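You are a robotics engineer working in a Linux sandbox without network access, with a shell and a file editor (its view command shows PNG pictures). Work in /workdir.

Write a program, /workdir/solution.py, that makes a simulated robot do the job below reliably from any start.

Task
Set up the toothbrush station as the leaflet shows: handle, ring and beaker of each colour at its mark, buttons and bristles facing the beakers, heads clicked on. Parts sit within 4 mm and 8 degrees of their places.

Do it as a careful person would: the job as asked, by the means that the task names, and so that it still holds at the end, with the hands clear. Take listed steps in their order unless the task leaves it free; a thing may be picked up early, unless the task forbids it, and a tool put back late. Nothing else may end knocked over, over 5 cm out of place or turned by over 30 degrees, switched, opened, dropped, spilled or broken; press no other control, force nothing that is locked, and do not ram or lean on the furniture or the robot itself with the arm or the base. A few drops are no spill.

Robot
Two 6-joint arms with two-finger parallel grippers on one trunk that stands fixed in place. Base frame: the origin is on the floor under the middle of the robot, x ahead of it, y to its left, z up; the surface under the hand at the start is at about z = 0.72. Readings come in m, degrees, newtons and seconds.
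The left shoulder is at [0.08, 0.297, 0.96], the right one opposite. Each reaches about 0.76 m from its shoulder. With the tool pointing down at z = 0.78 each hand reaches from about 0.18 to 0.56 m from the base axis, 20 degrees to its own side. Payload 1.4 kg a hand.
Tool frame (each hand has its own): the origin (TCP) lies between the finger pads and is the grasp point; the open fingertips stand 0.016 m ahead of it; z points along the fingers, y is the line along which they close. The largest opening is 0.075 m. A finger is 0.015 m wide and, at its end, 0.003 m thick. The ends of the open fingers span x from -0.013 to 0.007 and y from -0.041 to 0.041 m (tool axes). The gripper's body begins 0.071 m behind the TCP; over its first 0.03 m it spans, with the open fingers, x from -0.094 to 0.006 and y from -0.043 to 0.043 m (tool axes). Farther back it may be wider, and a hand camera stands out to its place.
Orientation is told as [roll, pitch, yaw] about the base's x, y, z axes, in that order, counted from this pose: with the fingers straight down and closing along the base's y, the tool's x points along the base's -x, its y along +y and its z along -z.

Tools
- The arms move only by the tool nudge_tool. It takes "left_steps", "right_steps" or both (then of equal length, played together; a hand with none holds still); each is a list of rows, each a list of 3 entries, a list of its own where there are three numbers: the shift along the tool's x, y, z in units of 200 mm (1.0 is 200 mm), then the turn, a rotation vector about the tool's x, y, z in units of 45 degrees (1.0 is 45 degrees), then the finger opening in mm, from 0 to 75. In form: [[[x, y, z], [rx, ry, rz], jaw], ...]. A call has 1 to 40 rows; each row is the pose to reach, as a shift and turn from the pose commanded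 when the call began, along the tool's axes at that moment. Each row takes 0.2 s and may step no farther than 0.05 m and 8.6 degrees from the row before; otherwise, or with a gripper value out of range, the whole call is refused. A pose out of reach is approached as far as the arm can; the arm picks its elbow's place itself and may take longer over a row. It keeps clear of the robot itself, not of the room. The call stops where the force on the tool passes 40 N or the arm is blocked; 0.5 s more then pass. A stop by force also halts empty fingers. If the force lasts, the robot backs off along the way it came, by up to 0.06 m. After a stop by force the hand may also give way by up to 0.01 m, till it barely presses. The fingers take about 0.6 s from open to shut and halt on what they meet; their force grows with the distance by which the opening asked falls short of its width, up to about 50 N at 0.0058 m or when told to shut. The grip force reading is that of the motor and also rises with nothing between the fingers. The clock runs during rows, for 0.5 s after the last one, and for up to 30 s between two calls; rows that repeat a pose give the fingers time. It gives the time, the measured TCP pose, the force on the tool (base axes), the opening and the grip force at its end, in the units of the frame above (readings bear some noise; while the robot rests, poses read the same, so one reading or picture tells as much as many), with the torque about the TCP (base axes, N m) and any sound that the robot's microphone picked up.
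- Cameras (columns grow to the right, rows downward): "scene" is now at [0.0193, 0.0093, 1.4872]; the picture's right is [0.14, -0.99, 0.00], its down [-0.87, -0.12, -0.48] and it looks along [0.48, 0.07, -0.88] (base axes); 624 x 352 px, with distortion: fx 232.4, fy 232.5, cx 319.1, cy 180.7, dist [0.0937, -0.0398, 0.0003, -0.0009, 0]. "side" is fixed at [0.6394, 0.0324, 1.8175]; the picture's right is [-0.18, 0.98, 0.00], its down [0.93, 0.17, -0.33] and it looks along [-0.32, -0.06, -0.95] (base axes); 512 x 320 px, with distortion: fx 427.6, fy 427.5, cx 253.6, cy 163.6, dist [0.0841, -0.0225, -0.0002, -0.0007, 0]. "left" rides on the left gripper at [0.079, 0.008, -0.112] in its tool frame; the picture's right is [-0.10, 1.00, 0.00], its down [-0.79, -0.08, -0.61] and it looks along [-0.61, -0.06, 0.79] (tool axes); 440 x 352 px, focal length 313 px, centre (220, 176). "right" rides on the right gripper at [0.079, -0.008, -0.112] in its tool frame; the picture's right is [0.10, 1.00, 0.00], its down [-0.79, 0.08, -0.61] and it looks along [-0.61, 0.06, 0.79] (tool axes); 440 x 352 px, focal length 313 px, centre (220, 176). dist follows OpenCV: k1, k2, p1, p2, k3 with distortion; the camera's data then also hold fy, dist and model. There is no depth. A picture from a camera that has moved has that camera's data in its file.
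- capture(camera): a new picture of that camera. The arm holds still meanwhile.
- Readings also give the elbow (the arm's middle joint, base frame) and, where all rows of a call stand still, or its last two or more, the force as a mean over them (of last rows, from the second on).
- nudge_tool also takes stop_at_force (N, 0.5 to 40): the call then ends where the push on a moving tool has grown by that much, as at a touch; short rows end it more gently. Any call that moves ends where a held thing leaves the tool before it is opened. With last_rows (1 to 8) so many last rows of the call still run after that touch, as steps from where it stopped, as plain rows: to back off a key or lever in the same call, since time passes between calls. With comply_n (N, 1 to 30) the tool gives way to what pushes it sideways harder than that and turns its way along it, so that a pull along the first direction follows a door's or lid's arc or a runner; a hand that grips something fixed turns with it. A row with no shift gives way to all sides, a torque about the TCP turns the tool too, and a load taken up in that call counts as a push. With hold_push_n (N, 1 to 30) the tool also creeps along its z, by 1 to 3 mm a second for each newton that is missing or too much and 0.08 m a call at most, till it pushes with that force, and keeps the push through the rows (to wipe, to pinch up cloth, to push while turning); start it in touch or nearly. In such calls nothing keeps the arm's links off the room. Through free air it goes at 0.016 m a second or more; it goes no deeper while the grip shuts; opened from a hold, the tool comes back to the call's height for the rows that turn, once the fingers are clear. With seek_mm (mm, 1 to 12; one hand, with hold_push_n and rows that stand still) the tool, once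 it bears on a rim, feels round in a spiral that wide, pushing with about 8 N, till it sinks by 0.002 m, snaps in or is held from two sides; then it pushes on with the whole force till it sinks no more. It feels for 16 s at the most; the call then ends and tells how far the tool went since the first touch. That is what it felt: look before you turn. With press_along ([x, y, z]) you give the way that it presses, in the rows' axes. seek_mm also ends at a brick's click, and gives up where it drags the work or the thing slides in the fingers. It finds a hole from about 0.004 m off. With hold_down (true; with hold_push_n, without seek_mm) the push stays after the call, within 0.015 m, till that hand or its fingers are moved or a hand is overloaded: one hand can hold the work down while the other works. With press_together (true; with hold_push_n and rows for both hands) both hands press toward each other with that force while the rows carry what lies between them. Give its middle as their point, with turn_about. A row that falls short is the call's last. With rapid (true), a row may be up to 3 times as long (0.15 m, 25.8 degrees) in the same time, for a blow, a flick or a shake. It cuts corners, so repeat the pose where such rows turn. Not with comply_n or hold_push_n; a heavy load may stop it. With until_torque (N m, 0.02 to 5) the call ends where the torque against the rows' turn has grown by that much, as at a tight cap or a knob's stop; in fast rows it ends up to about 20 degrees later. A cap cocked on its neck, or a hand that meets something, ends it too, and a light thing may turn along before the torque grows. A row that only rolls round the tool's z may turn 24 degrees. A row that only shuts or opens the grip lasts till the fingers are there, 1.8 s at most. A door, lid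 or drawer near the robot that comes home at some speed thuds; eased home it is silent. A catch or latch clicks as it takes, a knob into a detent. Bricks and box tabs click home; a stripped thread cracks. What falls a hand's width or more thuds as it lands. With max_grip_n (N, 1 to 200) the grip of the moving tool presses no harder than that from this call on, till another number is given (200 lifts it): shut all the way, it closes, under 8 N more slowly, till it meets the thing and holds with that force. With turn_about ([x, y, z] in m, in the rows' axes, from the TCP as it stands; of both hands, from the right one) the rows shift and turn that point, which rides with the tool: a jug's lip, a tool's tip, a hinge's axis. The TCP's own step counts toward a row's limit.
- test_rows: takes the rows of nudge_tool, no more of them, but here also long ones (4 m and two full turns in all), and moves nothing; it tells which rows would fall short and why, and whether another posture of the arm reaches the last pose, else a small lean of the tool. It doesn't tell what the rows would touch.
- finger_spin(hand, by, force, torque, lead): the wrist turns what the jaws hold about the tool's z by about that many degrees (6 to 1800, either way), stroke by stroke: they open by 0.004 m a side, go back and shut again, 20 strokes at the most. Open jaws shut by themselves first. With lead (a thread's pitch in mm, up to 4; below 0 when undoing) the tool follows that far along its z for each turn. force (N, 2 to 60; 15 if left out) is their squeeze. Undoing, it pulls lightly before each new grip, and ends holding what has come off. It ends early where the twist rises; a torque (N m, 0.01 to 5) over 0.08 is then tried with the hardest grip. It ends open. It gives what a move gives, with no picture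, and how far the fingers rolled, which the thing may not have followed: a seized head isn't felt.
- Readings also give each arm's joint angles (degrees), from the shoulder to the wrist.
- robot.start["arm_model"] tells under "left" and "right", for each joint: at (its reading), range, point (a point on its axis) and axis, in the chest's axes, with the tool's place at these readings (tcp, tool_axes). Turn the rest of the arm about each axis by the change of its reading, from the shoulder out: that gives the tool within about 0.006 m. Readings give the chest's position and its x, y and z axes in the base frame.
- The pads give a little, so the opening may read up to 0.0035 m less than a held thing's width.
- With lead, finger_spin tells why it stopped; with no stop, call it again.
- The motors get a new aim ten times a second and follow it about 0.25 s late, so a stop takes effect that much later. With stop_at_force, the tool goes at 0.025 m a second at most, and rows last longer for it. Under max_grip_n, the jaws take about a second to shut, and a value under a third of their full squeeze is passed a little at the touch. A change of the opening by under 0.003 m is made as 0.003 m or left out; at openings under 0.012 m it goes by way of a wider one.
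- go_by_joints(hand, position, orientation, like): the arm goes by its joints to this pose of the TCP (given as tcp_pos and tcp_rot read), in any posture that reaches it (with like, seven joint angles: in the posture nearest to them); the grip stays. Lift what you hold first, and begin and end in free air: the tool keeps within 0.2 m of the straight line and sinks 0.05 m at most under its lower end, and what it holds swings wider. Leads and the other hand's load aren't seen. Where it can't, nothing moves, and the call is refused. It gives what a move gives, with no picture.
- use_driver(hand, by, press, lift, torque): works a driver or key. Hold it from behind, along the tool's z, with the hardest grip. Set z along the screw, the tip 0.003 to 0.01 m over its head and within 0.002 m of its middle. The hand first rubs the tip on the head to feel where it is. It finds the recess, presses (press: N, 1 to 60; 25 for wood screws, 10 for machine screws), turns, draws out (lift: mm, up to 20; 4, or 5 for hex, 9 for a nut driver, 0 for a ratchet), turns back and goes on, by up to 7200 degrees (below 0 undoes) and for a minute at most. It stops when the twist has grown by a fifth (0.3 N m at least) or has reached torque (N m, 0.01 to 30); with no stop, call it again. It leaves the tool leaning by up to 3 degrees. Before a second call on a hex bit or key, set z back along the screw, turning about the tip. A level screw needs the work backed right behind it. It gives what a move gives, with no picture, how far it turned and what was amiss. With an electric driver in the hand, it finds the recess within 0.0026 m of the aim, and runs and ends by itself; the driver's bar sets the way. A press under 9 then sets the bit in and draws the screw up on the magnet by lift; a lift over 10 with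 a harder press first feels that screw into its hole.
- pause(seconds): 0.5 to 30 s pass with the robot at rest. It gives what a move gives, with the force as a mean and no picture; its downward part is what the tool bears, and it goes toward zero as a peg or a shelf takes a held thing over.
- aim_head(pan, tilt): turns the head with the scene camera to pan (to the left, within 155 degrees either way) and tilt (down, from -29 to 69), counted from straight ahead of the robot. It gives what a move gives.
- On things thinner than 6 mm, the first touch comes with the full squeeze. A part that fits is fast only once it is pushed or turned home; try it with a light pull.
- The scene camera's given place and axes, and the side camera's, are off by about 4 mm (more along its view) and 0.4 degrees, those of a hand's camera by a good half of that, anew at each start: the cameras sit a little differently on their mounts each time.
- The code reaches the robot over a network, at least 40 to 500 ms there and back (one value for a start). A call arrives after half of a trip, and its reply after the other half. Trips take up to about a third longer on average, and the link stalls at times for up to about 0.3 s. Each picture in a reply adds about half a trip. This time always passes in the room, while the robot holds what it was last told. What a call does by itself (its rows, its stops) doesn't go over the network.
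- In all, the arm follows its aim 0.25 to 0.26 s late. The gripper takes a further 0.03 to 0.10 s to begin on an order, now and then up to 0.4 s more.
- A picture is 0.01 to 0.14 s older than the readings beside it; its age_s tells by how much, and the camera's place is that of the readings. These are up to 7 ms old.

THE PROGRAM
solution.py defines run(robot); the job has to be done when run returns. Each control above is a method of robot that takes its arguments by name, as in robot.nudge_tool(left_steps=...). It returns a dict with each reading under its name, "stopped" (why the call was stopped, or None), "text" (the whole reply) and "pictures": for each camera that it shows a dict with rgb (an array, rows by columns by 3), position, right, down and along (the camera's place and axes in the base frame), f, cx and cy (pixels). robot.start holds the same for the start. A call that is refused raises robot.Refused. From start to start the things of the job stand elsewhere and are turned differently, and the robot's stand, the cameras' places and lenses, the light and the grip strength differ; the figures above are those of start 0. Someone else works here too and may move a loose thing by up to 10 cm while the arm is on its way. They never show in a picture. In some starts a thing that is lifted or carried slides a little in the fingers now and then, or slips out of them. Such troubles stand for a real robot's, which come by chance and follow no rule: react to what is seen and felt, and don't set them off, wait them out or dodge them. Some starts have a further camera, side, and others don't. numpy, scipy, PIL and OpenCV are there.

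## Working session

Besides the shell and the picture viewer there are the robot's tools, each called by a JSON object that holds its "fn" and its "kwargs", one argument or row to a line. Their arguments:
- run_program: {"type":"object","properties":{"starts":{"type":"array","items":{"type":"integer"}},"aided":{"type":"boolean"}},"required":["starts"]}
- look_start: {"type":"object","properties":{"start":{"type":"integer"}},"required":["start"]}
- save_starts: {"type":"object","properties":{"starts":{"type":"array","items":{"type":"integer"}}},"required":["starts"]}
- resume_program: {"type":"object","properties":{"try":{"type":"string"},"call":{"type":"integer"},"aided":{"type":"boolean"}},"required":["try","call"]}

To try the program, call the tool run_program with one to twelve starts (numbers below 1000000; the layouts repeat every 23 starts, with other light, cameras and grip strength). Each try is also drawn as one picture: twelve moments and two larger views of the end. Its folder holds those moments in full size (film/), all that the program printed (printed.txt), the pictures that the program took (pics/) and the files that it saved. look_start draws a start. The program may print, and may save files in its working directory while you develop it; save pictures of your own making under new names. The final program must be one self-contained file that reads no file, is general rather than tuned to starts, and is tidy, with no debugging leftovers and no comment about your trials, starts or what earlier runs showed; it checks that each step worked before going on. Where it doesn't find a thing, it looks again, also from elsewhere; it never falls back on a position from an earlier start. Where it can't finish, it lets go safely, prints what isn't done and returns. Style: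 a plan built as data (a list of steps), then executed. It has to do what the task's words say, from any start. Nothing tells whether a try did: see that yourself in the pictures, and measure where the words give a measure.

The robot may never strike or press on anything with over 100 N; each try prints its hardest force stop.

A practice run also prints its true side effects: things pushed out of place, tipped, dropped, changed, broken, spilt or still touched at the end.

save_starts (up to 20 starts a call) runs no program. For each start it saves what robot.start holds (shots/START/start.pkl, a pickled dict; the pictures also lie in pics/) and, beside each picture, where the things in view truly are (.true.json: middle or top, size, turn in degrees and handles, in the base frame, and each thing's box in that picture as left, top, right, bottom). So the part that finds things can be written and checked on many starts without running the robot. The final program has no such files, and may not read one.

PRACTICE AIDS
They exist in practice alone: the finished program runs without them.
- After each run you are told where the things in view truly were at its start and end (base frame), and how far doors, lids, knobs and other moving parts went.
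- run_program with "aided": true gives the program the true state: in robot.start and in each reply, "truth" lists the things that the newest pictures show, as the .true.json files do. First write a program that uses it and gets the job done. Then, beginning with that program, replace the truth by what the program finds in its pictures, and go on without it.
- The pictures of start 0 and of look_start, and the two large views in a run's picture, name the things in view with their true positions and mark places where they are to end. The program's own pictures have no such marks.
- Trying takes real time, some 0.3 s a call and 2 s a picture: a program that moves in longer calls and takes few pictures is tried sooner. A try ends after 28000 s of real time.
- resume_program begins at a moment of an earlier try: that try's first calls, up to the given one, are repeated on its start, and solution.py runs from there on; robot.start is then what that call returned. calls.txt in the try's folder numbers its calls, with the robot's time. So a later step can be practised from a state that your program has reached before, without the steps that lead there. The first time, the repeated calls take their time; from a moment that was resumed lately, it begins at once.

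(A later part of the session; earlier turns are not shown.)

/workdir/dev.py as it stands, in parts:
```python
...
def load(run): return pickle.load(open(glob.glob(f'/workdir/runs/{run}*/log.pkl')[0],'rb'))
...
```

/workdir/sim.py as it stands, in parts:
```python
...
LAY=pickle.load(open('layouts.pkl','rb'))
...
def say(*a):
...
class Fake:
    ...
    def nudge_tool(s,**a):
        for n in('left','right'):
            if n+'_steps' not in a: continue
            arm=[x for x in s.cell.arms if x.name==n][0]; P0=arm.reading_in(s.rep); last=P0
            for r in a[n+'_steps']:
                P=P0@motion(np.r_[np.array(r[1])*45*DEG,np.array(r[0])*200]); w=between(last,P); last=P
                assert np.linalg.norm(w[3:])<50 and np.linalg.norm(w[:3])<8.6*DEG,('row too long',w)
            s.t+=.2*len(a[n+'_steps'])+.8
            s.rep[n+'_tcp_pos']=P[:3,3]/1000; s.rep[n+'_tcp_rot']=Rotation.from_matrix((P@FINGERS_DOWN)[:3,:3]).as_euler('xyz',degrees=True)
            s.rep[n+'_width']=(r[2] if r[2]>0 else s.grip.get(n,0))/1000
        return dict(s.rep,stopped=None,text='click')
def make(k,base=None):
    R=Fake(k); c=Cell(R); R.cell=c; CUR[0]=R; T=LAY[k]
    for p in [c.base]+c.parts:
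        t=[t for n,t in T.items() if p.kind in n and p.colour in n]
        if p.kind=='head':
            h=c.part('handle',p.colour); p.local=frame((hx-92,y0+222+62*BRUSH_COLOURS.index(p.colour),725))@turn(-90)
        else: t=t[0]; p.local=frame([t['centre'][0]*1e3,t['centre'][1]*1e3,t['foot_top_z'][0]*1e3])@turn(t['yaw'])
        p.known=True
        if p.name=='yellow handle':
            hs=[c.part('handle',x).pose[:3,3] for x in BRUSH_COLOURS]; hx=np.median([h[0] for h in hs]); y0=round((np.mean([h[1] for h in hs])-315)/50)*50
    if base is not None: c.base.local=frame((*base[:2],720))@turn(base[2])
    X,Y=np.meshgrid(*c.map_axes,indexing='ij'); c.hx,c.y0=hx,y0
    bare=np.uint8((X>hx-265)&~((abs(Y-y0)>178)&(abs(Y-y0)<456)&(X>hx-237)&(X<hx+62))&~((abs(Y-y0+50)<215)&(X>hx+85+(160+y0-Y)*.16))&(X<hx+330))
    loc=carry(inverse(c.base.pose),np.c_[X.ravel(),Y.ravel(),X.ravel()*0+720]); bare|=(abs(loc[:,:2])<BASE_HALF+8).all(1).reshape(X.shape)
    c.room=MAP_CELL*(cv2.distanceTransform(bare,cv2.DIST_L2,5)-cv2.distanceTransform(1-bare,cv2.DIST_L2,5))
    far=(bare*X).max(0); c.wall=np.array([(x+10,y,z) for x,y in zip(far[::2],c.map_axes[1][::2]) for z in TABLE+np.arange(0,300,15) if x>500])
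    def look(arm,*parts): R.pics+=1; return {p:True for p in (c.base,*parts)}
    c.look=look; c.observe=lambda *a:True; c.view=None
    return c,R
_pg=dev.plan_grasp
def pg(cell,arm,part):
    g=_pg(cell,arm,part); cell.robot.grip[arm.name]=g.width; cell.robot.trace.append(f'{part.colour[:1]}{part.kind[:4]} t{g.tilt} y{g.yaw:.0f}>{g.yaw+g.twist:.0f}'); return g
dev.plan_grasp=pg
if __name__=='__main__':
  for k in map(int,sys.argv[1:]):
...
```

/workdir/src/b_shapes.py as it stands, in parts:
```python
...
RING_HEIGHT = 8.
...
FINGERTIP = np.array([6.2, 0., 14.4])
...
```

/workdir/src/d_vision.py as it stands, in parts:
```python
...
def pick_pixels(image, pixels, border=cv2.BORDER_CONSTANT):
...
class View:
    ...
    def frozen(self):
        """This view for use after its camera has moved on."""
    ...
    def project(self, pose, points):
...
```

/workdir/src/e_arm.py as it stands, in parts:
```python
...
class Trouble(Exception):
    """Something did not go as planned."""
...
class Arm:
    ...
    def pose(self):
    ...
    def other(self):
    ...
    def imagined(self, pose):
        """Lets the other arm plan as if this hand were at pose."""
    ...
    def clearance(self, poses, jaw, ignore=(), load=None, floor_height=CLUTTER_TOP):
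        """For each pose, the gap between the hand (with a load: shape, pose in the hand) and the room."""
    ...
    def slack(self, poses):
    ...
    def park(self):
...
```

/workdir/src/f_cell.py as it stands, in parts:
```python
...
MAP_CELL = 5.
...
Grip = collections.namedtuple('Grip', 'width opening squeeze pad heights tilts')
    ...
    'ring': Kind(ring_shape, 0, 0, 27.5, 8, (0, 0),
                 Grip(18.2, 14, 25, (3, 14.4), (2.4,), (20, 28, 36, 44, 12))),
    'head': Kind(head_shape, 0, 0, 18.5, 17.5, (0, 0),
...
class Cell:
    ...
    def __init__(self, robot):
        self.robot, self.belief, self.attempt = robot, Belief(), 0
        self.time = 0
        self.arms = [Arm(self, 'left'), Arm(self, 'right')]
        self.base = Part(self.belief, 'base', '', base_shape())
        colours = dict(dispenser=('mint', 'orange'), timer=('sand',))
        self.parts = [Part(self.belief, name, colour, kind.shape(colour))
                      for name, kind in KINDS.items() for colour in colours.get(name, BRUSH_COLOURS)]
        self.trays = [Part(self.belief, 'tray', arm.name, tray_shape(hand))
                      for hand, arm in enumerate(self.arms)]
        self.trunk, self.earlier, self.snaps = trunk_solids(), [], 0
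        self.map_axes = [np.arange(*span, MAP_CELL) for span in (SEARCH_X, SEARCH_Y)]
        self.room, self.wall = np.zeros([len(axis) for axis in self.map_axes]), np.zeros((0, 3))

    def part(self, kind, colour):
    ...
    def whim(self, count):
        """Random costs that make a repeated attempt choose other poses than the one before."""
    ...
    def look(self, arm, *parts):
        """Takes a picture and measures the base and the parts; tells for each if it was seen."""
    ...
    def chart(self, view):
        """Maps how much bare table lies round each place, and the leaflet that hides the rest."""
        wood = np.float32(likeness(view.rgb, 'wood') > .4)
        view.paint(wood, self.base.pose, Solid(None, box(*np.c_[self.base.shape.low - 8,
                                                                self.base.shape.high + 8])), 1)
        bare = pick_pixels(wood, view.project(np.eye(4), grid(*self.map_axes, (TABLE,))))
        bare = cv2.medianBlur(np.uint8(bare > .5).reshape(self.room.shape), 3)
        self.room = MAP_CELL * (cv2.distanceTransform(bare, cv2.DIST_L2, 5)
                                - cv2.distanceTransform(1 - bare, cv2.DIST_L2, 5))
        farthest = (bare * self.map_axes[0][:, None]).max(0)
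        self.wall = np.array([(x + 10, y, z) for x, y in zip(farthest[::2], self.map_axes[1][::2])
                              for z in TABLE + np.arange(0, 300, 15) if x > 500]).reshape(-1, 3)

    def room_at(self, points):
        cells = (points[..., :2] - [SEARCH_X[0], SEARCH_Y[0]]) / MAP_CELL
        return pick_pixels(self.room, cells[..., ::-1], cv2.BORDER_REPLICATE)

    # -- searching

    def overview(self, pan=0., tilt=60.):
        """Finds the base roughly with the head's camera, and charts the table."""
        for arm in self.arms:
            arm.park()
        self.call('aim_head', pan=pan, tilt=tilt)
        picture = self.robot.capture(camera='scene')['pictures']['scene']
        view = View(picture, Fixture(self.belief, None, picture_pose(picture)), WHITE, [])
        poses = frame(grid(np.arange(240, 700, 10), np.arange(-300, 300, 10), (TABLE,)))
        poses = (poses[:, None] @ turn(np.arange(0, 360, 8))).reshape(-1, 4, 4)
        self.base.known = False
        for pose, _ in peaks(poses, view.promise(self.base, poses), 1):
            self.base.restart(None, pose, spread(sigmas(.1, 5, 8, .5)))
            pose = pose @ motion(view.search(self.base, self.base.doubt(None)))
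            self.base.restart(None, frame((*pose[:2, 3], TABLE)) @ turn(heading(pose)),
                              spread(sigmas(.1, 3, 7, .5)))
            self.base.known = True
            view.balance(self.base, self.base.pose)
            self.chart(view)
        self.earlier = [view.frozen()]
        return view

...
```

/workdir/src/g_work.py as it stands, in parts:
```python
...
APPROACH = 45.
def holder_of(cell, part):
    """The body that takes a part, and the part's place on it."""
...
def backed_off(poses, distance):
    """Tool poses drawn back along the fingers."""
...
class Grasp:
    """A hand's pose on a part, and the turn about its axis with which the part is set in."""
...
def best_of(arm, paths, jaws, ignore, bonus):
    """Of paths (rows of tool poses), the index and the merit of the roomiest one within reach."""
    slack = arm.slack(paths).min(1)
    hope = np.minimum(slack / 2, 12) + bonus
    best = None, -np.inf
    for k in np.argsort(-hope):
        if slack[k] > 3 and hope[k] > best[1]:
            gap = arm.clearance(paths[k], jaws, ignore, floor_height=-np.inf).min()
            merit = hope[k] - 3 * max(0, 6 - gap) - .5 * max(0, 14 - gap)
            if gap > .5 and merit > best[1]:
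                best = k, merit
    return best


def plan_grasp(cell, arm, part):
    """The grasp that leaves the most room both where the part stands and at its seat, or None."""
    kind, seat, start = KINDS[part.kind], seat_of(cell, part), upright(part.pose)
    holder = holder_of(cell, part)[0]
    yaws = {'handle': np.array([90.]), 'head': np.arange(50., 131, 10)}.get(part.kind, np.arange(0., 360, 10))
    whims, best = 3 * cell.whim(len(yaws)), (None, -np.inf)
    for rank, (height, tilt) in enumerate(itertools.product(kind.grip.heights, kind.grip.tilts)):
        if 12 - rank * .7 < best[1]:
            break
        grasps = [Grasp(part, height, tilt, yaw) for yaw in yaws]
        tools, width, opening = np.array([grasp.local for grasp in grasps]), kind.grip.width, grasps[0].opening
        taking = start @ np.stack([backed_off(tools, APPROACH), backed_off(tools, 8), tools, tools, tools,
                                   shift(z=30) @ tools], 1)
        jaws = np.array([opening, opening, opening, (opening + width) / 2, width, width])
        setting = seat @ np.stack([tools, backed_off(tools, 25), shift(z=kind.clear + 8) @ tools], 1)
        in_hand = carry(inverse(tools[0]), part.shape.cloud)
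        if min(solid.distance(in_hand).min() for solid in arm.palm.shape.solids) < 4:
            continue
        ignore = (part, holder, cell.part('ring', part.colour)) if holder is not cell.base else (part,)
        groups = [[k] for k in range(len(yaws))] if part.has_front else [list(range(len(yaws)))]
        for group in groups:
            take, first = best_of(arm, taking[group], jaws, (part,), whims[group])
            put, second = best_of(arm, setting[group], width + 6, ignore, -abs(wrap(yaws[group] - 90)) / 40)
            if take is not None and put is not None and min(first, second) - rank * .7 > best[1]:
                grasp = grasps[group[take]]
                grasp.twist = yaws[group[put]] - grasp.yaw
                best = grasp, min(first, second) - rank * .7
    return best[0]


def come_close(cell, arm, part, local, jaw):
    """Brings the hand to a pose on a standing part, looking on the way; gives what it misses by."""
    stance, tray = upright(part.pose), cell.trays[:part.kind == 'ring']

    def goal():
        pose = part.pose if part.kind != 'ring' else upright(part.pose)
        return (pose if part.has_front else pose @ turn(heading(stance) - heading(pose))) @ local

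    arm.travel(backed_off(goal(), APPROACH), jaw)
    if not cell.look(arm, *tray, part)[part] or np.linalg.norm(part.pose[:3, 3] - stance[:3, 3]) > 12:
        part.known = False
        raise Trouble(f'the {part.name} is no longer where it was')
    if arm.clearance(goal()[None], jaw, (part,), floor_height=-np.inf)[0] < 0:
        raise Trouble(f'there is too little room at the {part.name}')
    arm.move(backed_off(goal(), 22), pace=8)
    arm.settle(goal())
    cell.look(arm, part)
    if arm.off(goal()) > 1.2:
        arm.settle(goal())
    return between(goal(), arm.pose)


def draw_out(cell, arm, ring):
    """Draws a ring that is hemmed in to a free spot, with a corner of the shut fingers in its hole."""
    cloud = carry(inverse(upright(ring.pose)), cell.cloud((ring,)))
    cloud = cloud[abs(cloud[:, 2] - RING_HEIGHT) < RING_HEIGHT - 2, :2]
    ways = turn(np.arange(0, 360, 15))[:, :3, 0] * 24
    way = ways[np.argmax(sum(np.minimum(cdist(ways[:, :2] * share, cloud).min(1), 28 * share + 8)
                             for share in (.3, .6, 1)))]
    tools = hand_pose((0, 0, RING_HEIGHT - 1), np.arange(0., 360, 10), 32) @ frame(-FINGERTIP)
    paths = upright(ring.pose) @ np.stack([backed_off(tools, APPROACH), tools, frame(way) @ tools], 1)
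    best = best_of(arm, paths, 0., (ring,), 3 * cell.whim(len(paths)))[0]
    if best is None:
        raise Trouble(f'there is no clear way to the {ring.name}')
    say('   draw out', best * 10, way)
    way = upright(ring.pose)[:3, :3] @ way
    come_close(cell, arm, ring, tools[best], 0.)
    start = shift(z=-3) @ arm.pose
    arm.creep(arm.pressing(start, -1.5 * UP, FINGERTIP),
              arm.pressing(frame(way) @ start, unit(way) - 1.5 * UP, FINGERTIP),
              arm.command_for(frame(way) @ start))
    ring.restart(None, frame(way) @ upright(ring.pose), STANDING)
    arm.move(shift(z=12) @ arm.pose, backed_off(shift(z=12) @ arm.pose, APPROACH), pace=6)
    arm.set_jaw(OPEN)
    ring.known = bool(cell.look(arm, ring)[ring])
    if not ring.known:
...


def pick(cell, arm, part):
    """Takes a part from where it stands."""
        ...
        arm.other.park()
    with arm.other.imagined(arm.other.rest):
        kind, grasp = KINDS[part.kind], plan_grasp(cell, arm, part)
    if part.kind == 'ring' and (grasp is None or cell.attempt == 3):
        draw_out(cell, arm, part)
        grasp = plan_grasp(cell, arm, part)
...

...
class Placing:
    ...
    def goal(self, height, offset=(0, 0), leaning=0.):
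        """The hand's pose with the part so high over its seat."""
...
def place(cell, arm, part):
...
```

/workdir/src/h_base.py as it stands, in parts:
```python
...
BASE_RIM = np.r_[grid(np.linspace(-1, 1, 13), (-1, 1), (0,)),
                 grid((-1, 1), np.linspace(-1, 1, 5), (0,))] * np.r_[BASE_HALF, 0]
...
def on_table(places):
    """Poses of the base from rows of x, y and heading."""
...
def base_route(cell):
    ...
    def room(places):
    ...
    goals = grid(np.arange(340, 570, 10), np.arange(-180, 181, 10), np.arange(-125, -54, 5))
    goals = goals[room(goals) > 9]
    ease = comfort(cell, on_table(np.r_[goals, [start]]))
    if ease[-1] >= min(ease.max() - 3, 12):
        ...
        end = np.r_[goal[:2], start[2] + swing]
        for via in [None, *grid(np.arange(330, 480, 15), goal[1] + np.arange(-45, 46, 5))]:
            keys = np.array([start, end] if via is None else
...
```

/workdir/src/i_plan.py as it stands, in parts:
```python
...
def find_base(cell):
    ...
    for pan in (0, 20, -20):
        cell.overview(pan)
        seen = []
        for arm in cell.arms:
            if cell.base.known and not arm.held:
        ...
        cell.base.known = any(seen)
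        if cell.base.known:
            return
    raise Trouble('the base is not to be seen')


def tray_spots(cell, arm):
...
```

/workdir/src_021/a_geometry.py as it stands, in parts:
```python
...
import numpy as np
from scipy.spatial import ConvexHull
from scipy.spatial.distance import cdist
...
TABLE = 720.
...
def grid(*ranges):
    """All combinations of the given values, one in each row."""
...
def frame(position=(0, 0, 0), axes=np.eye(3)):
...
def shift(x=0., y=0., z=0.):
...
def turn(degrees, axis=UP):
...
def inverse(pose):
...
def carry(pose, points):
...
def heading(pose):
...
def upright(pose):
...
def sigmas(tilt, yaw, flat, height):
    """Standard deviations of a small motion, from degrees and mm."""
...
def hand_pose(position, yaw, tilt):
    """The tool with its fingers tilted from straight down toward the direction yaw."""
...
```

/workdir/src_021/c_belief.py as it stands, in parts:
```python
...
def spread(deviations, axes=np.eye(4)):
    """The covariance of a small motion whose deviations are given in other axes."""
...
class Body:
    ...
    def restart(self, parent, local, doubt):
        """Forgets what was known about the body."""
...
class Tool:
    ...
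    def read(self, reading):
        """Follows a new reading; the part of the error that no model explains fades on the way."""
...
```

```bash
cd /workdir && python3 - <<'EOF'
def sub(f,a,b,n=1):
    s=open(f).read(); assert s.count(a)>=1,(f,a); open(f,'w').write(s.replace(a,b) if n==0 else s.replace(a,b,n))
sub('src/g_work.py','''    if arm.clearance(goal()[None], jaw, (part,), floor_height=-np.inf)[0] < 0:
        raise Trouble(f'there is too little room at the {part.name}')
''','''    with arm.other.imagined(arm.other.rest):
        if arm.clearance(goal()[None], jaw, (part,), floor_height=-np.inf)[0] < -.5:
            raise Trouble(f'there is too little room at the {part.name}')
''')
sub('sim.py','''    if base is not None''','''    for h,t in enumerate(c.trays): t.local=frame((hx-90,y0+315*(1-2*h),720))@turn(-90); t.known=True
    if base is not None''')
sub('sim.py',"text='click'","text='snap',time_s=s.t")
sub('sim.py','''    g=_pg(cell,arm,part); cell''','''    g=_pg(cell,arm,part)
    if g is None: cell.robot.trace.append('NOGRASP'); return g
    cell''')
EOF
python3 - <<'EOF'
import pickle
L=pickle.load(open('/workdir/layouts.pkl','rb'))
for k in range(23): print(k,len(L[k]),[n for n in L[k] if 'tray' in n], sum('ring' in n for n in L[k]), sum('handle' in n for n in L[k]), sum('beaker' in n for n in L[k]), sum('disp' in n for n in L[k]), sum('timer' in n for n in L[k]), sum('base' in n for n in L[k]))
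EOF
cat > t22.py <<'EOF'
from sim import *
for k in map(int,sys.argv[1:]):
    try: c,R=make(k)
    except Exception as e: print(k,'incomplete'); continue
    c.base.local=frame((430,c.y0,720))@turn(-90); out=[]
    for a in c.arms: a.park()
    for p in c.parts:
        if p.kind=='handle': p.restart(*holder_of(c,p),spread(sigmas(1,1,1,1))); p.placed=True
    arm=c.arms[0]
    for p in c.parts:
        if p.kind!='ring': continue
        g=plan_grasp(c,arm,p); loc=(inverse(c.trays[0].pose)@p.pose)[:3,3]
        gap=None if g is None else min(arm.clearance((upright(p.pose)@g.local)[None],j,(p,),floor_height=-np.inf)[0] for j in(g.width,g.opening))
        out.append(f'{loc.round()} '+('NONE' if g is None else f't{g.tilt} y{g.yaw:.0f} gap{gap:.1f}'))
        p.restart(*holder_of(c,p),spread(sigmas(1,1,1,1)))
    print(k,' | '.join(out))
EOF
time python3 t22.py $(seq 0 22)
```

```text
0 16 [] 4 4 4 2 1 1
1 16 [] 4 4 4 2 1 1
2 16 [] 4 4 4 2 1 1
3 16 [] 4 4 4 2 1 1
4 16 [] 4 4 4 2 1 1
5 16 [] 4 4 4 2 1 1
6 16 [] 4 4 4 2 1 1
7 16 [] 4 4 4 2 1 1
8 16 [] 4 4 4 2 1 1
9 16 [] 4 4 4 2 1 1
10 16 [] 4 4 4 2 1 1
11 16 [] 4 4 4 2 1 1
12 16 [] 4 4 4 2 1 1
13 16 [] 4 4 4 2 1 1
14 14 [] 1 4 4 2 1 1
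15 16 [] 4 4 4 2 1 1
16 16 [] 4 4 4 2 1 1
17 16 [] 4 4 4 2 1 1
18 16 [] 4 4 4 2 1 1
19 16 [] 4 4 4 2 1 1
20 16 [] 4 4 4 2 1 1
21 16 [] 4 4 4 2 1 1
22 16 [] 4 4 4 2 1 1
0 [  3. -44.   5.] t36 y260 gap5.6 | [ 93. -90.   5.] t20 y30 gap5.3 | [-156.  -71.    0.] t28 y140 gap13.8 | [ 47. -55.   5.] t36 y40 gap13.6
1 [ -33. -129.    5.] NONE | [ 79. -99.   5.] t20 y230 gap6.7 | [-62. -69.   5.] t28 y170 gap14.5 | [ 46. -49.   5.] t36 y40 gap14.1
2 [-65. -44.   5.] t36 y200 gap5.4 | [  68. -103.    5.] t20 y220 gap15.0 | [-112.  -69.    5.] t28 y230 gap7.4 | [ -3. -40.   5.] t44 y60 gap3.7
3 [ -55. -130.    5.] t20 y230 gap6.8 | [103. -47.   5.] t28 y100 gap6.0 | [-85. -39.   5.] t36 y280 gap15.9 | [  37. -119.    5.] t28 y10 gap14.7
4 [ -30. -118.    5.] t20 y100 gap8.7 | [  90. -110.    5.] t28 y130 gap5.8 | [ -94. -114.    5.] t36 y10 gap6.7 | [ 57. -72.   5.] t44 y90 gap4.4
5 [ -7. -42.   5.] t36 y0 gap12.6 | [102. -64.   5.] t20 y350 gap8.4 | [-101. -113.    5.] t20 y70 gap8.6 | [  50. -116.    5.] t28 y270 gap15.8
6 [ -60. -109.    5.] t20 y280 gap14.7 | [  70. -110.    5.] t20 y350 gap15.2 | [-128. -125.    5.] t28 y60 gap4.3 | [ 14. -58.   5.] t36 y130 gap16.4
7 [-17. -45.   5.] t28 y200 gap13.5 | [  73. -120.    5.] t20 y270 gap14.7 | [ -81. -125.    5.] t28 y340 gap10.7 | [  10. -133.    5.] t28 y180 gap0.7
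8 [-52. -44.   5.] t28 y250 gap8.3 | [ 93. -90.   5.] t20 y30 gap5.3 | [-88. -46.   5.] t36 y0 gap14.9 | [  53. -106.    5.] t20 y300 gap14.4
9 [-31. -90.   5.] t20 y120 gap5.3 | [  66. -128.    5.] t20 y90 gap9.9 | [-70. -47.   5.] t36 y340 gap16.9 | [ 14. -62.   5.] t20 y70 gap15.4
10 [ -39. -102.    5.] t28 y30 gap6.2 | [  58. -133.    5.] NONE | [-106. -117.    5.] t20 y110 gap6.7 | [-16. -48.   5.] t28 y180 gap14.6
11 [ -28. -125.    5.] t20 y200 gap10.3 | [ 67. -96.   5.] t20 y10 gap15.1 | [ -97. -132.    5.] t20 y150 gap5.4 | [ 19. -48.   5.] t28 y290 gap14.9
12 [  -8. -113.    5.] t20 y100 gap15.3 | [ 75. -98.   5.] t20 y30 gap10.2 | [-62. -83.   5.] t20 y0 gap14.6 | [ 13. -69.   5.] t20 y270 gap14.7
13 [-57. -49.   5.] t36 y110 gap14.2 | [ 93. -90.   5.] t20 y30 gap5.3 | [-106.  -52.    5.] t36 y230 gap6.6 | [ 74. -43.   5.] t36 y40 gap15.0
14 incomplete
15 [-68. -92.   5.] t20 y250 gap14.9 | [  68. -129.    5.] t20 y140 gap8.1 | [-110.  -57.    5.] t36 y210 gap6.6 | [  4. -56.   5.] t36 y0 gap14.2
16 [ -39. -132.    5.] t12 y160 gap1.2 | [  71. -112.    5.] t20 y180 gap12.5 | [-93. -90.   5.] t20 y30 gap5.3 | [ 54. -64.   5.] t36 y250 gap17.5
17 [-29. -51.   5.] t28 y260 gap15.7 | [  61. -104.    5.] t20 y50 gap15.0 | [-92. -68.   5.] t28 y330 gap11.8 | [ 17. -99.   5.] t36 y110 gap8.6
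18 [  -3. -155.    0.] NONE | [ 75. -45.   5.] t28 y210 gap11.6 | [ -57. -130.    5.] NONE | [  34. -118.    5.] t36 y180 gap4.3
19 [ -36. -131.    5.] t20 y200 gap1.6 | [  54. -132.    5.] NONE | [-129. -114.    6.] t20 y230 gap6.3 | [ -7. -63.   5.] t28 y280 gap14.1
20 [ -45. -125.    5.] t20 y80 gap12.7 | [ 76. -91.   5.] t20 y20 gap7.7 | [-60. -70.   5.] t28 y120 gap15.8 | [ 15. -57.   5.] t36 y230 gap16.3
21 [ -10. -127.    5.] t20 y170 gap10.8 | [ 93. -90.   5.] t20 y30 gap5.3 | [-103.  -39.    5.] t36 y120 gap6.5 | [ 30. -52.   5.] t36 y0 gap20.1
22 [  0. -52.   5.] t28 y270 gap14.8 | [ 102. -124.    5.] t20 y250 gap6.8 | [-111.  -58.    5.] t36 y70 gap5.8 | [  25. -114.    5.] t36 y300 gap7.8
real	1m2.369s
user	1m2.395s
sys	0m0.069s
```

```bash
cd /workdir && cat > t23.py <<'EOF'
from sim import *
for k,col in((1,'blue'),(10,'pink'),(18,'blue'),(18,'green'),(19,'pink'),(7,'yellow'),(16,'blue'),(6,'green'),(19,'green')):
    c,R=make(k); arm=c.arms[0]
    for a in c.arms: a.park()
    p=c.part('ring',col); t=[t for n,t in LAY[k].items() if 'ring' in n and col in n][0]; print(k,col,p.pose[:3,3],c.hx,c.y0,t['size'],t['foot_top_z'])
    for tilt in(-8,0,8,14,20,28):
        yaws=np.arange(0,360,5.); T=frame(p.pose[:3,3])@np.array([Grasp(p,2.4,tilt,y).local for y in yaws])
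        s=np.minimum(arm.slack(T),arm.slack(backed_off(T,45))); g=np.minimum(*[arm.clearance(T,j,(p,),floor_height=-np.inf) for j in(18.2,32)])
        ok=np.nonzero(s>3)[0]; ok=ok[np.argsort(-g[ok])[:3]]; print('   ',tilt,[(int(yaws[i]),round(s[i]),round(g[i],1)) for i in ok])
EOF
python3 t23.py | sed 's/np.float64//g'
```

```text
1 blue [246. 348. 725.] 465.0 0 [0.019, 0.019, 0.008] [0.725, 0.733]
    -8 [(0, 40, (7.9)), (355, 39, (7.3)), (5, 40, (7.0))]
    0 [(270, 19, (-1.0)), (90, 24, (-1.0)), (265, 18, (-1.0))]
    8 [(270, 18, (-1.0)), (90, 21, (-1.0)), (265, 13, (-1.0))]
    14 [(270, 10, (-1.0)), (90, 20, (-1.0)), (95, 20, (-1.1))]
    20 [(90, 19, (-1.0)), (270, 3, (-1.0)), (300, 19, (-1.1))]
    28 [(90, 19, (-1.0)), (300, 18, (-1.0)), (85, 17, (-1.3))]
10 pink [297. 357. 725.] 520.0 100 [0.019, 0.019, 0.008] [0.725, 0.733]
    -8 [(0, 47, (6.8)), (5, 47, (5.3)), (355, 48, (5.2))]
    0 [(0, 44, (7.2)), (5, 45, (5.6)), (355, 44, (5.6))]
    8 [(0, 36, (6.6)), (5, 36, (5.1)), (355, 35, (5.0))]
    14 [(335, 30, (-0.9)), (325, 30, (-1.1)), (35, 29, (-1.2))]
    20 [(325, 26, (-1.1)), (115, 8, (-1.3)), (120, 3, (-1.3))]
    28 [(325, 21, (-1.2)), (280, 8, (-1.2)), (305, 28, (-1.2))]
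18 blue [225. 268. 720.] 470.0 -50 [0.019, 0.019, 0.008] [0.72, 0.728]
    -8 [(305, 30, (-1.5)), (300, 29, (-1.5)), (60, 24, (-1.5))]
    0 [(300, 23, (-1.5)), (295, 22, (-1.9)), (270, 18, (-1.9))]
    8 [(75, 15, (-1.7)), (285, 16, (-1.7)), (290, 16, (-1.8))]
    14 [(285, 13, (-1.6)), (290, 13, (-1.6)), (80, 15, (-1.7))]
    20 [(280, 12, (-1.5)), (80, 15, (-1.5)), (285, 11, (-1.7))]
    28 [(280, 11, (-1.4)), (80, 4, (-1.4)), (275, 13, (-1.8))]
18 green [250. 322. 725.] 470.0 -50 [0.019, 0.019, 0.008] [0.725, 0.733]
    -8 [(0, 40, (8.9)), (5, 40, (5.9)), (355, 40, (5.0))]
    0 [(270, 20, (0.0)), (90, 23, (0.0)), (95, 22, (-0.1))]
    8 [(270, 20, (0.0)), (90, 21, (0.0)), (95, 20, (-0.2))]
    14 [(270, 18, (0.0)), (90, 20, (0.0)), (265, 13, (-0.3))]
    20 [(270, 11, (0.0)), (90, 20, (0.0)), (265, 6, (-0.3))]
    28 [(90, 14, (0.0)), (85, 19, (-0.3)), (95, 9, (-0.3))]
19 pink [298. 311. 725.] 520.0 50 [0.019, 0.019, 0.008] [0.725, 0.733]
    -8 [(0, 48, (7.8)), (5, 48, (6.1)), (355, 48, (6.1))]
    0 [(0, 43, (8.2)), (5, 43, (6.5)), (355, 43, (6.5))]
    8 [(0, 34, (7.6)), (5, 34, (6.2)), (355, 34, (6.1))]
    14 [(335, 28, (-0.3)), (330, 28, (-0.6)), (260, 13, (-0.9))]
    20 [(100, 12, (-0.7)), (260, 7, (-0.7)), (295, 28, (-0.9))]
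    28 [(100, 3, (-0.7)), (95, 9, (-1.1)), (300, 25, (-1.1))]
7 yellow [347. 305. 725.] 570.0 0 [0.019, 0.019, 0.008] [0.725, 0.733]
    -8 [(0, 42, (6.8)), (5, 42, (5.2)), (355, 42, (5.2))]
    0 [(0, 53, (7.1)), (5, 53, (5.6)), (355, 53, (5.5))]
    8 [(0, 47, (6.6)), (5, 47, (5.1)), (355, 47, (5.0))]
    14 [(0, 39, (6.1)), (5, 39, (4.6)), (355, 39, (4.6))]
    20 [(0, 31, (5.5)), (5, 31, (4.0)), (355, 31, (4.0))]
    28 [(0, 21, (4.5)), (355, 21, (3.2)), (5, 21, (3.1))]
16 blue [298. 354. 725.] 520.0 0 [0.019, 0.019, 0.008] [0.725, 0.733]
    -8 [(0, 47, (7.8)), (355, 48, (6.1)), (5, 47, (6.1))]
    0 [(0, 44, (8.1)), (355, 44, (6.5)), (5, 45, (6.5))]
    8 [(0, 36, (7.6)), (355, 36, (6.2)), (5, 36, (6.1))]
    14 [(335, 30, (0.1)), (30, 29, (-0.7)), (115, 13, (-0.8))]
    20 [(100, 23, (-0.7)), (115, 7, (-0.8)), (105, 17, (-0.9))]
    28 [(110, 4, (-0.5)), (100, 14, (-0.7)), (105, 9, (-0.7))]
6 green [349. 393. 725.] 564.0 -50 [0.019, 0.019, 0.008] [0.725, 0.733]
    -8 [(355, 41, (4.8)), (15, 39, (4.3)), (0, 40, (4.0))]
    0 [(0, 51, (6.1)), (5, 51, (5.5)), (355, 51, (5.0))]
    8 [(0, 51, (6.1)), (5, 51, (5.5)), (355, 51, (5.0))]
    14 [(0, 43, (6.1)), (5, 43, (5.5)), (355, 44, (5.2))]
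    20 [(0, 36, (6.0)), (5, 36, (5.5)), (355, 36, (5.2))]
    28 [(0, 26, (6.0)), (5, 26, (5.3)), (355, 27, (5.2))]
19 green [316. 494. 726.] 520.0 50 [0.019, 0.019, 0.008] [0.726, 0.734]
    -8 [(15, 38, (4.6)), (20, 37, (3.8)), (160, 7, (3.4))]
    0 [(0, 50, (7.1)), (5, 49, (6.4)), (10, 49, (6.0))]
    8 [(0, 55, (7.1)), (5, 55, (6.3)), (355, 55, (6.1))]
    14 [(0, 49, (7.0)), (5, 49, (6.3)), (355, 50, (6.1))]
    20 [(0, 43, (7.0)), (5, 42, (6.3)), (355, 44, (6.1))]
    28 [(0, 35, (7.0)), (5, 34, (6.3)), (355, 37, (6.1))]
```

```bash
cd /workdir && ls shots/18/pics shots/19/pics; rm -f v/a.png; python3 view.py v/a.png 2 3 shots/18/pics/000_scene.png:160,90,460,290 shots/19/pics/000_scene.png:100,70,400,270 shots/6/pics/000_scene.png:160,70,460,270 shots/1/pics/000_scene.png:160,90,460,290
```

```text
shots/18/pics:
000_left.json
000_left.png
000_left.true.json
000_right.json
000_right.png
000_right.true.json
000_scene.json
000_scene.png
000_scene.true.json
000_side.json
000_side.png
000_side.true.json

shots/19/pics:
000_left.json
000_left.png
000_left.true.json
000_right.json
000_right.png
000_right.true.json
000_scene.json
000_scene.png
000_scene.true.json
000_side.json
000_side.png
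000_side.true.json
```

View /workdir/v/a.png

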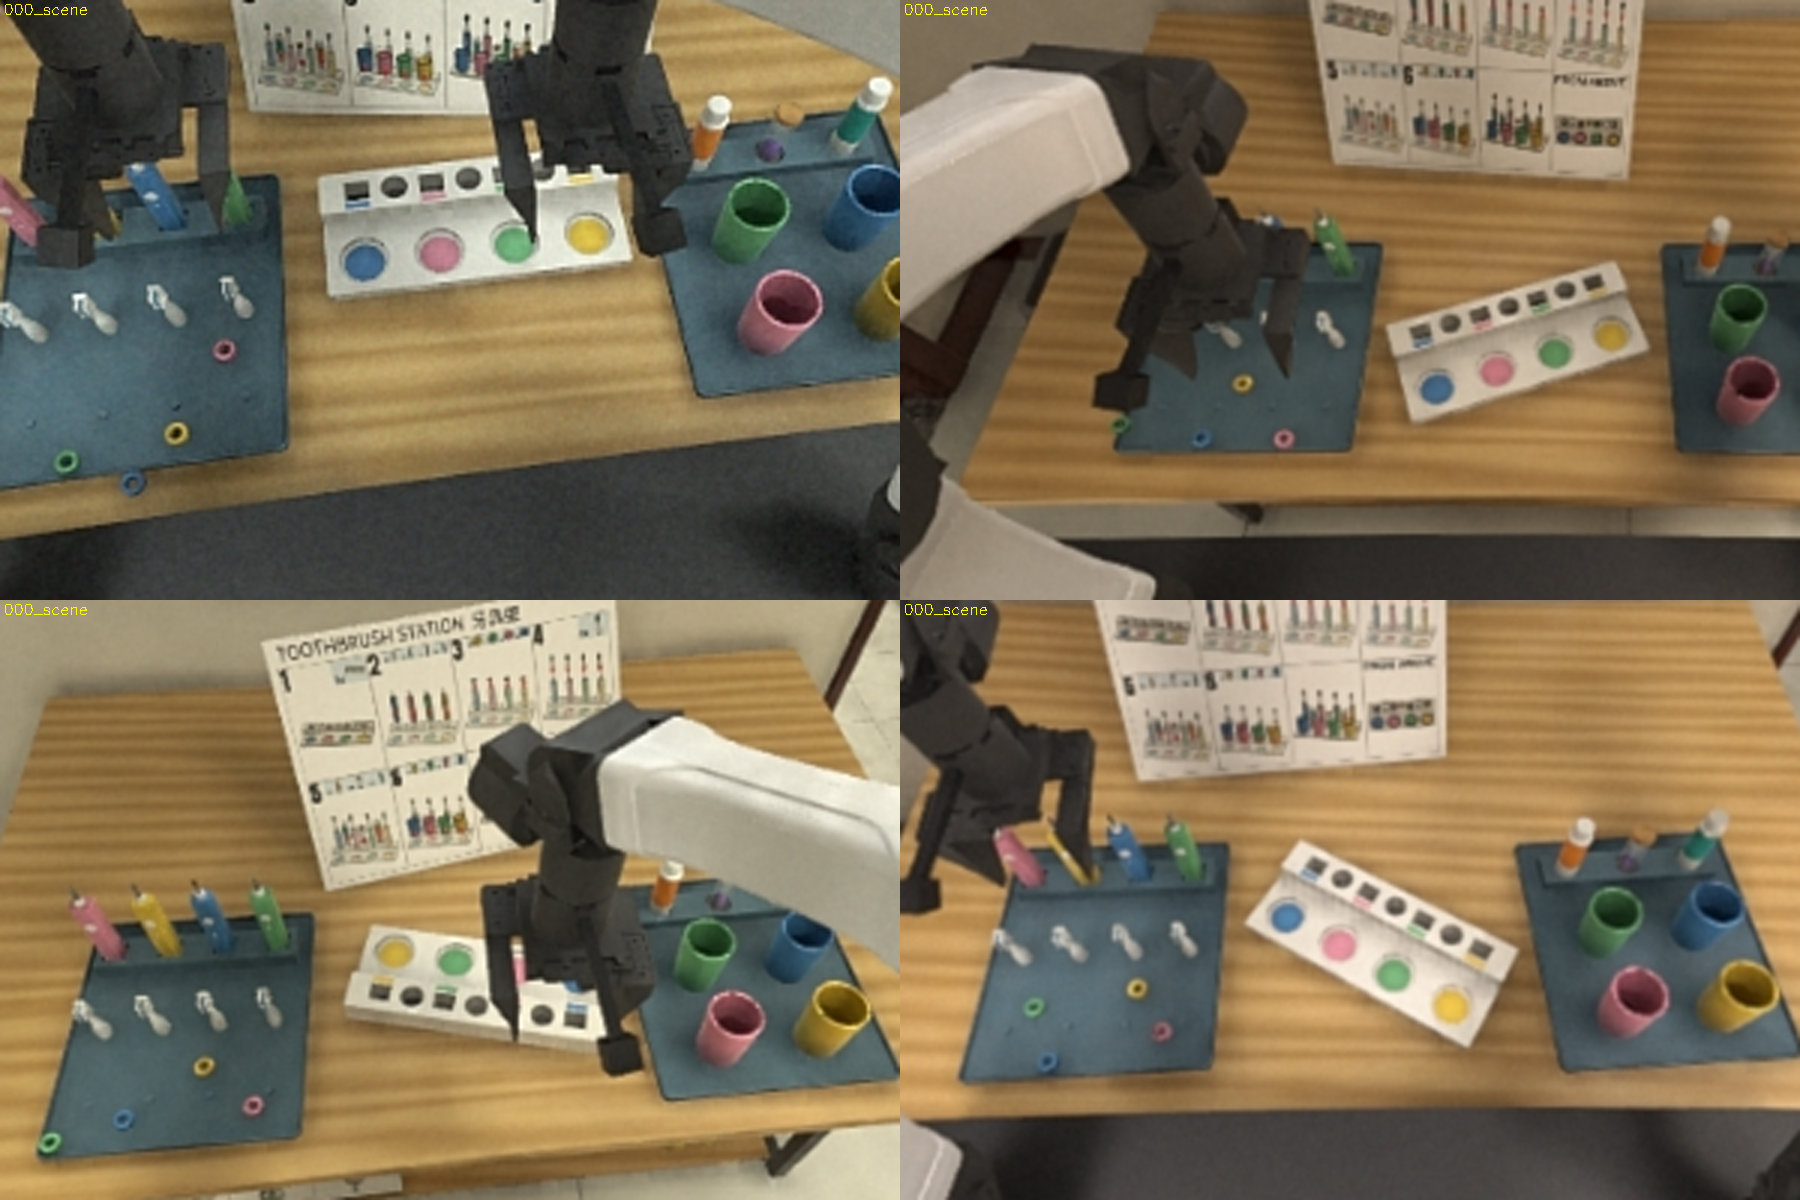

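```bash
cd /workdir && python3 - <<'EOF'
def sub(f,a,b,n=1):
    s=open(f).read(); assert s.count(a)>=1,(f,a); open(f,'w').write(s.replace(a,b) if n==0 else s.replace(a,b,n))
sub('src/f_cell.py','Grip(18.2, 14, 25, (3, 14.4), (2.4,), (20, 28, 36, 44, 12))','Grip(18.2, 12, 25, (3, 14.4), (2.4,), (20, 28, 36, 44, 12, 4, -6))')
sub('src/f_cell.py','''                              for z in TABLE + np.arange(0, 300, 15) if x > 500]).reshape(-1, 3)
''','''                              for z in TABLE + np.arange(0, 300, 15) if x > 500]).reshape(-1, 3)
        nearest = median_filter(np.where(bare, self.map_axes[0][:, None], np.inf).min(0), 25)
        self.brink = np.c_[nearest, self.map_axes[1]][nearest < 400]
''')
sub('src/f_cell.py','''"""Maps how much bare table lies round each place, and the leaflet that hides the rest."""''','''"""Maps the bare table round each place, its near brink, and the leaflet that hides the rest."""''')
sub('src/f_cell.py','''        self.room, self.wall = np.zeros([len(axis) for axis in self.map_axes]), np.zeros((0, 3))
''','''        self.room = np.zeros([len(axis) for axis in self.map_axes])
        self.wall, self.brink = np.zeros((0, 3)), np.zeros((0, 2))
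''')
sub('src/a_geometry.py','from scipy.spatial import ConvexHull','from scipy.ndimage import median_filter\nfrom scipy.spatial import ConvexHull')
s=open('src/g_work.py').read()
a=s.index("    cloud = carry(inverse(upright(ring.pose))"); b=s.index("    start = shift(z=-3)")
s=s[:a]+'''    place, cloud = ring.pose[:3, 3], cell.cloud((ring,))
    cloud = np.r_[cloud[abs(cloud[:, 2] - place[2] - RING_HEIGHT) < RING_HEIGHT - 2, :2], cell.brink]
    ways = turn(np.arange(0, 360, 15))[:, :3, 0] * 14
    way = ways[np.argmax(sum(cdist((place + ways * share)[:, :2], cloud).min(1) for share in (.5, 1)))]
    yaws, tilts = grid(np.arange(0, 360, 10), (32, 22, 14)).T
    tools = hand_pose((0, 0, RING_HEIGHT - 1), yaws, tilts) @ frame(-FINGERTIP)
    paths = upright(ring.pose) @ np.stack([backed_off(tools, APPROACH), tools], 1)
    paths = np.concatenate([paths, frame(way) @ paths], 1)
    best = best_of(arm, paths, 0., (ring,), tilts / 5 + 3 * cell.whim(len(paths)))[0]
    if best is None:
        raise Trouble(f'there is no clear way to the {ring.name}')
    say('   draw out', yaws[best] + heading(ring.pose), tilts[best], way)
    come_close(cell, arm, ring, tools[best], 0.)
'''+s[b:]
open('src/g_work.py','w').write(s)
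sub('src/g_work.py','''    yaws = {'handle': np.array([90.]), 'head': np.arange(50., 131, 10)}.get(part.kind, np.arange(0., 360, 10))
''','''    yaws = {'handle': np.array([90.]), 'head': np.arange(50., 131, 10)}.get(
        part.kind, np.arange(0., 360, 10) - heading(start))
''')
sub('src/g_work.py','if gap > .5 and','if gap > 1 and')
sub('sim.py',"    def look(arm,*parts)","    c.brink=np.c_[c.map_axes[1]*0+hx-275,c.map_axes[1]]\n    def look(arm,*parts)")
EOF
sh mk.sh; (python3 t22.py 1 6 7 10 16 18 19 > /tmp/a.txt &  python3 sim.py 18 10 2>&1 | tail -20; wait; cat /tmp/a.txt)
```

```text
  ! 10 blue handle the blue handle does not go home
  ! 10 pink handle the pink handle does not go home
  ! 10 green handle the green handle does not go home
  ! 10 yellow handle the yellow handle does not go home
  ! 10 blue ring the blue ring does not go home
  ! 10 pink ring the pink ring does not go home
  ! 10 green ring the green ring does not go home
  ! 10 yellow ring the yellow ring does not go home
  ! 10 blue head the blue head went past the shaft
  ! 10 pink head the pink head went past the shaft
  ! 10 green head the green head went past the shaft
  ! 10 yellow head the yellow head went past the shaft
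  ! 10 mint dispenser the mint dispenser does not go home
  ! 10 orange dispenser the orange dispenser does not go home
  ! 10 sand timer the sand timer does not go home
  ! 10 blue beaker the blue beaker does not go home
  ! 10 pink beaker the pink beaker does not go home
  ! 10 green beaker the green beaker does not go home
  ! 10 yellow beaker the yellow beaker does not go home
10 955s 137 pics cpu 43 bhand t34 y90>90 [80 260 12 0] | phand t34 y90>90 [88 260 20 0] | ghand t34 y90>90 [88 260 20 0] | yhand t34 y90>90 [80 300 28 18] | bring t28 y390>90 [80 260 12 0] | pring t4 y-162>88 [80 220 12 0] | gring t20 y113>93 [80 260 12 0] | yring t28 y178>448 [80 260 12 0] | bhead t36 y90>90 [96 260 12 0] | phead t36 y90>90 [96 260 12 0] | ghead t36 y90>90 [96 260 12 0] | yhead t36 y90>90 [96 260 12 0] | mdisp t68 y110>90 [-56 300 12 0] | odisp t68 y430>90 [-56 260 12 -18] | stime t62 y140>90 [-56 260 12 -18] | bbeak t40 y90>100 [-56 260 12 0] | pbeak t40 y150>110 [-56 300 28 0] | gbeak t40 y90>110 [-48 260 20 -18] | ybeak t40 y150>110 [-32 260 12 0]
1 [ -33. -129.    5.] t-6 y498 gap4.7 | [ 79. -99.   5.] t20 y228 gap6.4 | [-62. -69.   5.] t28 y164 gap15.4 | [ 46. -49.   5.] t36 y41 gap15.4
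6 [ -60. -109.    5.] t20 y271 gap15.4 | [  70. -110.    5.] t20 y345 gap15.9 | [-128. -125.    5.] t28 y420 gap4.3 | [ 14. -58.   5.] t36 y138 gap18.1
7 [-17. -45.   5.] t28 y-158 gap14.0 | [  73. -120.    5.] t20 y-95 gap16.4 | [ -81. -125.    5.] t28 y-22 gap10.7 | [  10. -133.    5.] NONE
10 [ -39. -102.    5.] t28 y390 gap6.2 | [  58. -133.    5.] t4 y-162 gap6.9 | [-106. -117.    5.] t20 y113 gap8.2 | [-16. -48.   5.] t28 y178 gap15.2
16 [ -39. -132.    5.] t-6 y180 gap7.9 | [  71. -112.    5.] t20 y185 gap14.4 | [-93. -90.   5.] t20 y390 gap5.3 | [ 54. -64.   5.] t36 y245 gap17.0
18 [  -3. -155.    0.] NONE | [ 75. -45.   5.] t28 y213 gap12.5 | [ -57. -130.    5.] NONE | [  34. -118.    5.] t36 y177 gap5.3
19 [ -36. -131.    5.] t4 y-140 gap8.9 | [  54. -132.    5.] t-6 y94 gap7.9 | [-129. -114.    6.] t20 y-135 gap7.0 | [ -7. -63.   5.] t28 y-20 gap17.4
```

```bash
cd /workdir && (python3 t17.py 0 1 2 3 4 5 6 7 8 9 10 > /tmp/a.txt 2>&1 & python3 t17.py 11 12 13 15 16 17 18 19 20 21 22 > /tmp/b.txt 2>&1; wait; cat /tmp/a.txt /tmp/b.txt | sed 's/  */ /g')
```

```text
0 [414. 6.] -100 hx470 y0 ease 20 ease 20 cpu 0
1 [380. -3.] -121 hx465 y0 ease 4 | l g0 12/12 room 17 -> [390. 0.] -90 ease 18 cpu 1
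2 [360. -54.] -42 hx470 y-50 ease -64 | l g0 18/18 room 9 -> [390. -50.] -90 ease 18 cpu 1
3 [532. 45.] 61 hx620 y50 ease -319 | l g0 55/55 room -29 -> [460. 50.] -95 ease 20 cpu 1
4 [ 410. -101.] -139 hx520 y-100 ease 7 | r g1 6/6 room 9 -> [ 420. -100.] -125 ease 18 cpu 1
5 [541. 42.] -87 hx570 y50 ease 6 | l g34 15/15 room 21 -> [460. 50.] -95 ease 19 cpu 1
6 [483. -61.] 75 hx564 y-50 ease -151 | r g0 54/58 room 9 -> [462. -51.] -83 | r g1 6/6 room 12 -> [450. -50.] -95 ease 20 cpu 2
7 [522. 10.] 94 hx570 y0 ease -324 | l g9 42/59 room 11 -> [478. 3.] -145 | r g5 18/18 room -14 -> [450. 0.] -95 ease 20 cpu 2
8 [514. 111.] -91 hx620 y100 ease 4 | l g8 11/11 room 20 -> [460. 100.] -90 ease 20 cpu 1
9 [505. 104.] -100 hx620 y100 ease -22 | l g8 10/10 room 20 -> [460. 100.] -90 ease 20 cpu 1
10 [438. 100.] -80 hx520 y100 ease 20 ease 20 cpu 0
11 [379. 76.] -173 hx470 y100 ease -133 | r g9 31/31 room 11 -> [390. 100.] -85 | l g0 8/8 room -14 -> [390. 100.] -85 ease 15 cpu 2
12 [545. 96.] -103 hx620 y100 ease -49 | l g34 16/16 room 18 -> [460. 100.] -90 ease 19 cpu 1
13 [549. -4.] -91 hx570 y0 ease -34 | r g36 16/16 room 27 -> [460. 0.] -95 ease 19 cpu 1
15 [513. -54.] -79 hx570 y-50 ease -67 | l g12 12/12 room 19 -> [460. -50.] -95 ease 20 cpu 1
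16 [484. -4.] -86 hx520 y0 ease 17 ease 17 cpu 0
17 [516. -24.] 4 hx618 y-50 ease -180 | l g8 36/36 room -18 -> [460. -50.] -95 ease 20 cpu 1
18 [438. -55.] -90 hx470 y-50 ease 19 ease 19 cpu 0
19 [423. 49.] -71 hx520 y50 ease 20 ease 20 cpu 0
20 [466. 10.] -97 hx570 y0 ease 19 ease 19 cpu 0
21 [465. -1.] -109 hx570 y0 ease 19 ease 19 cpu 0
22 [492. -54.] 118 hx558 y-50 ease -176 | r g1 51/51 room 16 -> [460. -50.] -95 ease 20 cpu 1
```

```bash
cd /workdir && python3 - <<'EOF'
def sub(f,a,b,n=1):
    s=open(f).read(); assert s.count(a)>=1,(f,a); open(f,'w').write(s.replace(a,b) if n==0 else s.replace(a,b,n))
s=open('src/f_cell.py').read()
a=s.index("        bare = pick_pixels(wood"); b=s.index("    def room_at")
s=s[:a]+'''        bare = pick_pixels(wood, view.project(np.eye(4), grid(*self.map_axes, (TABLE,))))
        bare = cv2.medianBlur(np.uint8(bare > .5).reshape(self.room.shape), 3)
        xs, ys = self.map_axes
        farthest = (bare * xs[:, None]).max(0)
        self.wall = np.array([(x + 10, y, z) for x, y in zip(farthest[::2], ys[::2])
                              for z in TABLE + np.arange(0, 300, 15) if x > 500]).reshape(-1, 3)
        self.brink = np.c_[median_filter(np.where(bare, xs[:, None], xs[-1]).min(0), 25), ys]
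        free = bare | (xs[:, None] < np.median(self.brink[:, 0]) + 15)
        self.room = MAP_CELL * (cv2.distanceTransform(free, cv2.DIST_L2, 5)
                                - cv2.distanceTransform(1 - free, cv2.DIST_L2, 5))
        self.earlier = [view.frozen()]

'''+s[b:]
open('src/f_cell.py','w').write(s)
sub('src/f_cell.py','''"""Maps the bare table round each place, its near brink, and the leaflet that hides the rest."""''','''"""Maps the free room round each place, the table's near brink, and the leaflet behind."""''')
sub('src/f_cell.py','''            self.chart(view)
        self.earlier = [view.frozen()]
''','''            self.chart(view)
''')
sub('src/i_plan.py','''        cell.overview(pan)
        seen = []
''','''        view = cell.overview(pan)
        rough, seen = cell.base.pose, []
''')
sub('src/i_plan.py','''        if cell.base.known:
            return
''','''        if cell.base.known:
            view.camera.local = frame((cell.base.pose - rough)[:3, 3]) @ view.camera.local
            cell.chart(view)
            return
''')
sub('src/h_base.py','''    goals = goals[room(goals) > 9]
''','''    brink = np.median(cell.brink[:, 0])
    goals = goals[(room(goals) > 9) & (carry(on_table(goals), BASE_RIM)[..., 0].min(-1) > brink + 10)]
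''')
sub('src/h_base.py','grid(np.arange(330, 480, 15), goal[1]','grid(np.arange(max(330, brink + 80), 510, 15), goal[1]')
sub('sim.py',"    c.room=MAP","    bare|=X<hx-260\n    c.room=MAP")
EOF
sh mk.sh; cat > t24.py <<'EOF'
from sim import *
c,R=make(7); arm=c.arms[0]
c.base.local=frame((430,c.y0,720))@turn(-90)
for a in c.arms: a.park()
p=c.part('ring','yellow'); print(p.pose)
for t in(20,4):
    T=frame(p.pose[:3,3])@Grasp(p,2.4,t,0).local; P=np.array([backed_off(T,45),backed_off(T,8),T,shift(z=30)@T]); print(arm.slack(P),arm.clearance(P,30,(p,),floor_height=-np.inf))
EOF
python3 t24.py; python3 sim.py 18 2>&1 | grep -v "go home\|past the" | tail -8
```

```text
[[ -0.97  -0.24   0.   347.  ]
 [  0.24  -0.97   0.   305.  ]
 [  0.     0.     1.   725.  ]
 [  0.     0.     0.     1.  ]]
[31.23 32.41 32.86 34.1 ] [37.96  5.6   5.48 21.34]
[52.53 51.49 51.43 52.52] [41.36  7.04  6.9  26.33]
  ! 18 blue ring there is no clear way to the blue ring
18 931s 132 pics cpu 41 bhand t34 y90>90 [72 260 12 0] | phand t34 y90>90 [72 300 28 0] | ghand t34 y90>90 [80 260 20 0] | yhand t52 y90>90 [72 300 28 -18] | NOGRASP | pring t28 y213>93 [72 260 12 0] | NOGRASP | gring t36 y426>366 [16 260 12 0] | yring t44 y187>57 [56 260 12 0] | bhead t36 y90>90 [88 260 12 0] | phead t36 y100>100 [96 260 12 0] | ghead t36 y90>90 [88 260 12 0] | yhead t44 y60>60 [40 300 12 0] | mdisp t68 y100>90 [-64 300 12 0] | odisp t68 y420>90 [-64 260 12 -18] | stime t62 y400>90 [-64 300 20 18] | bbeak t40 y90>90 [-72 260 12 0] | pbeak t40 y150>110 [-40 260 12 0] | gbeak t40 y160>110 [-40 260 12 0] | ybeak t40 y120>110 [-48 300 20 0]
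```

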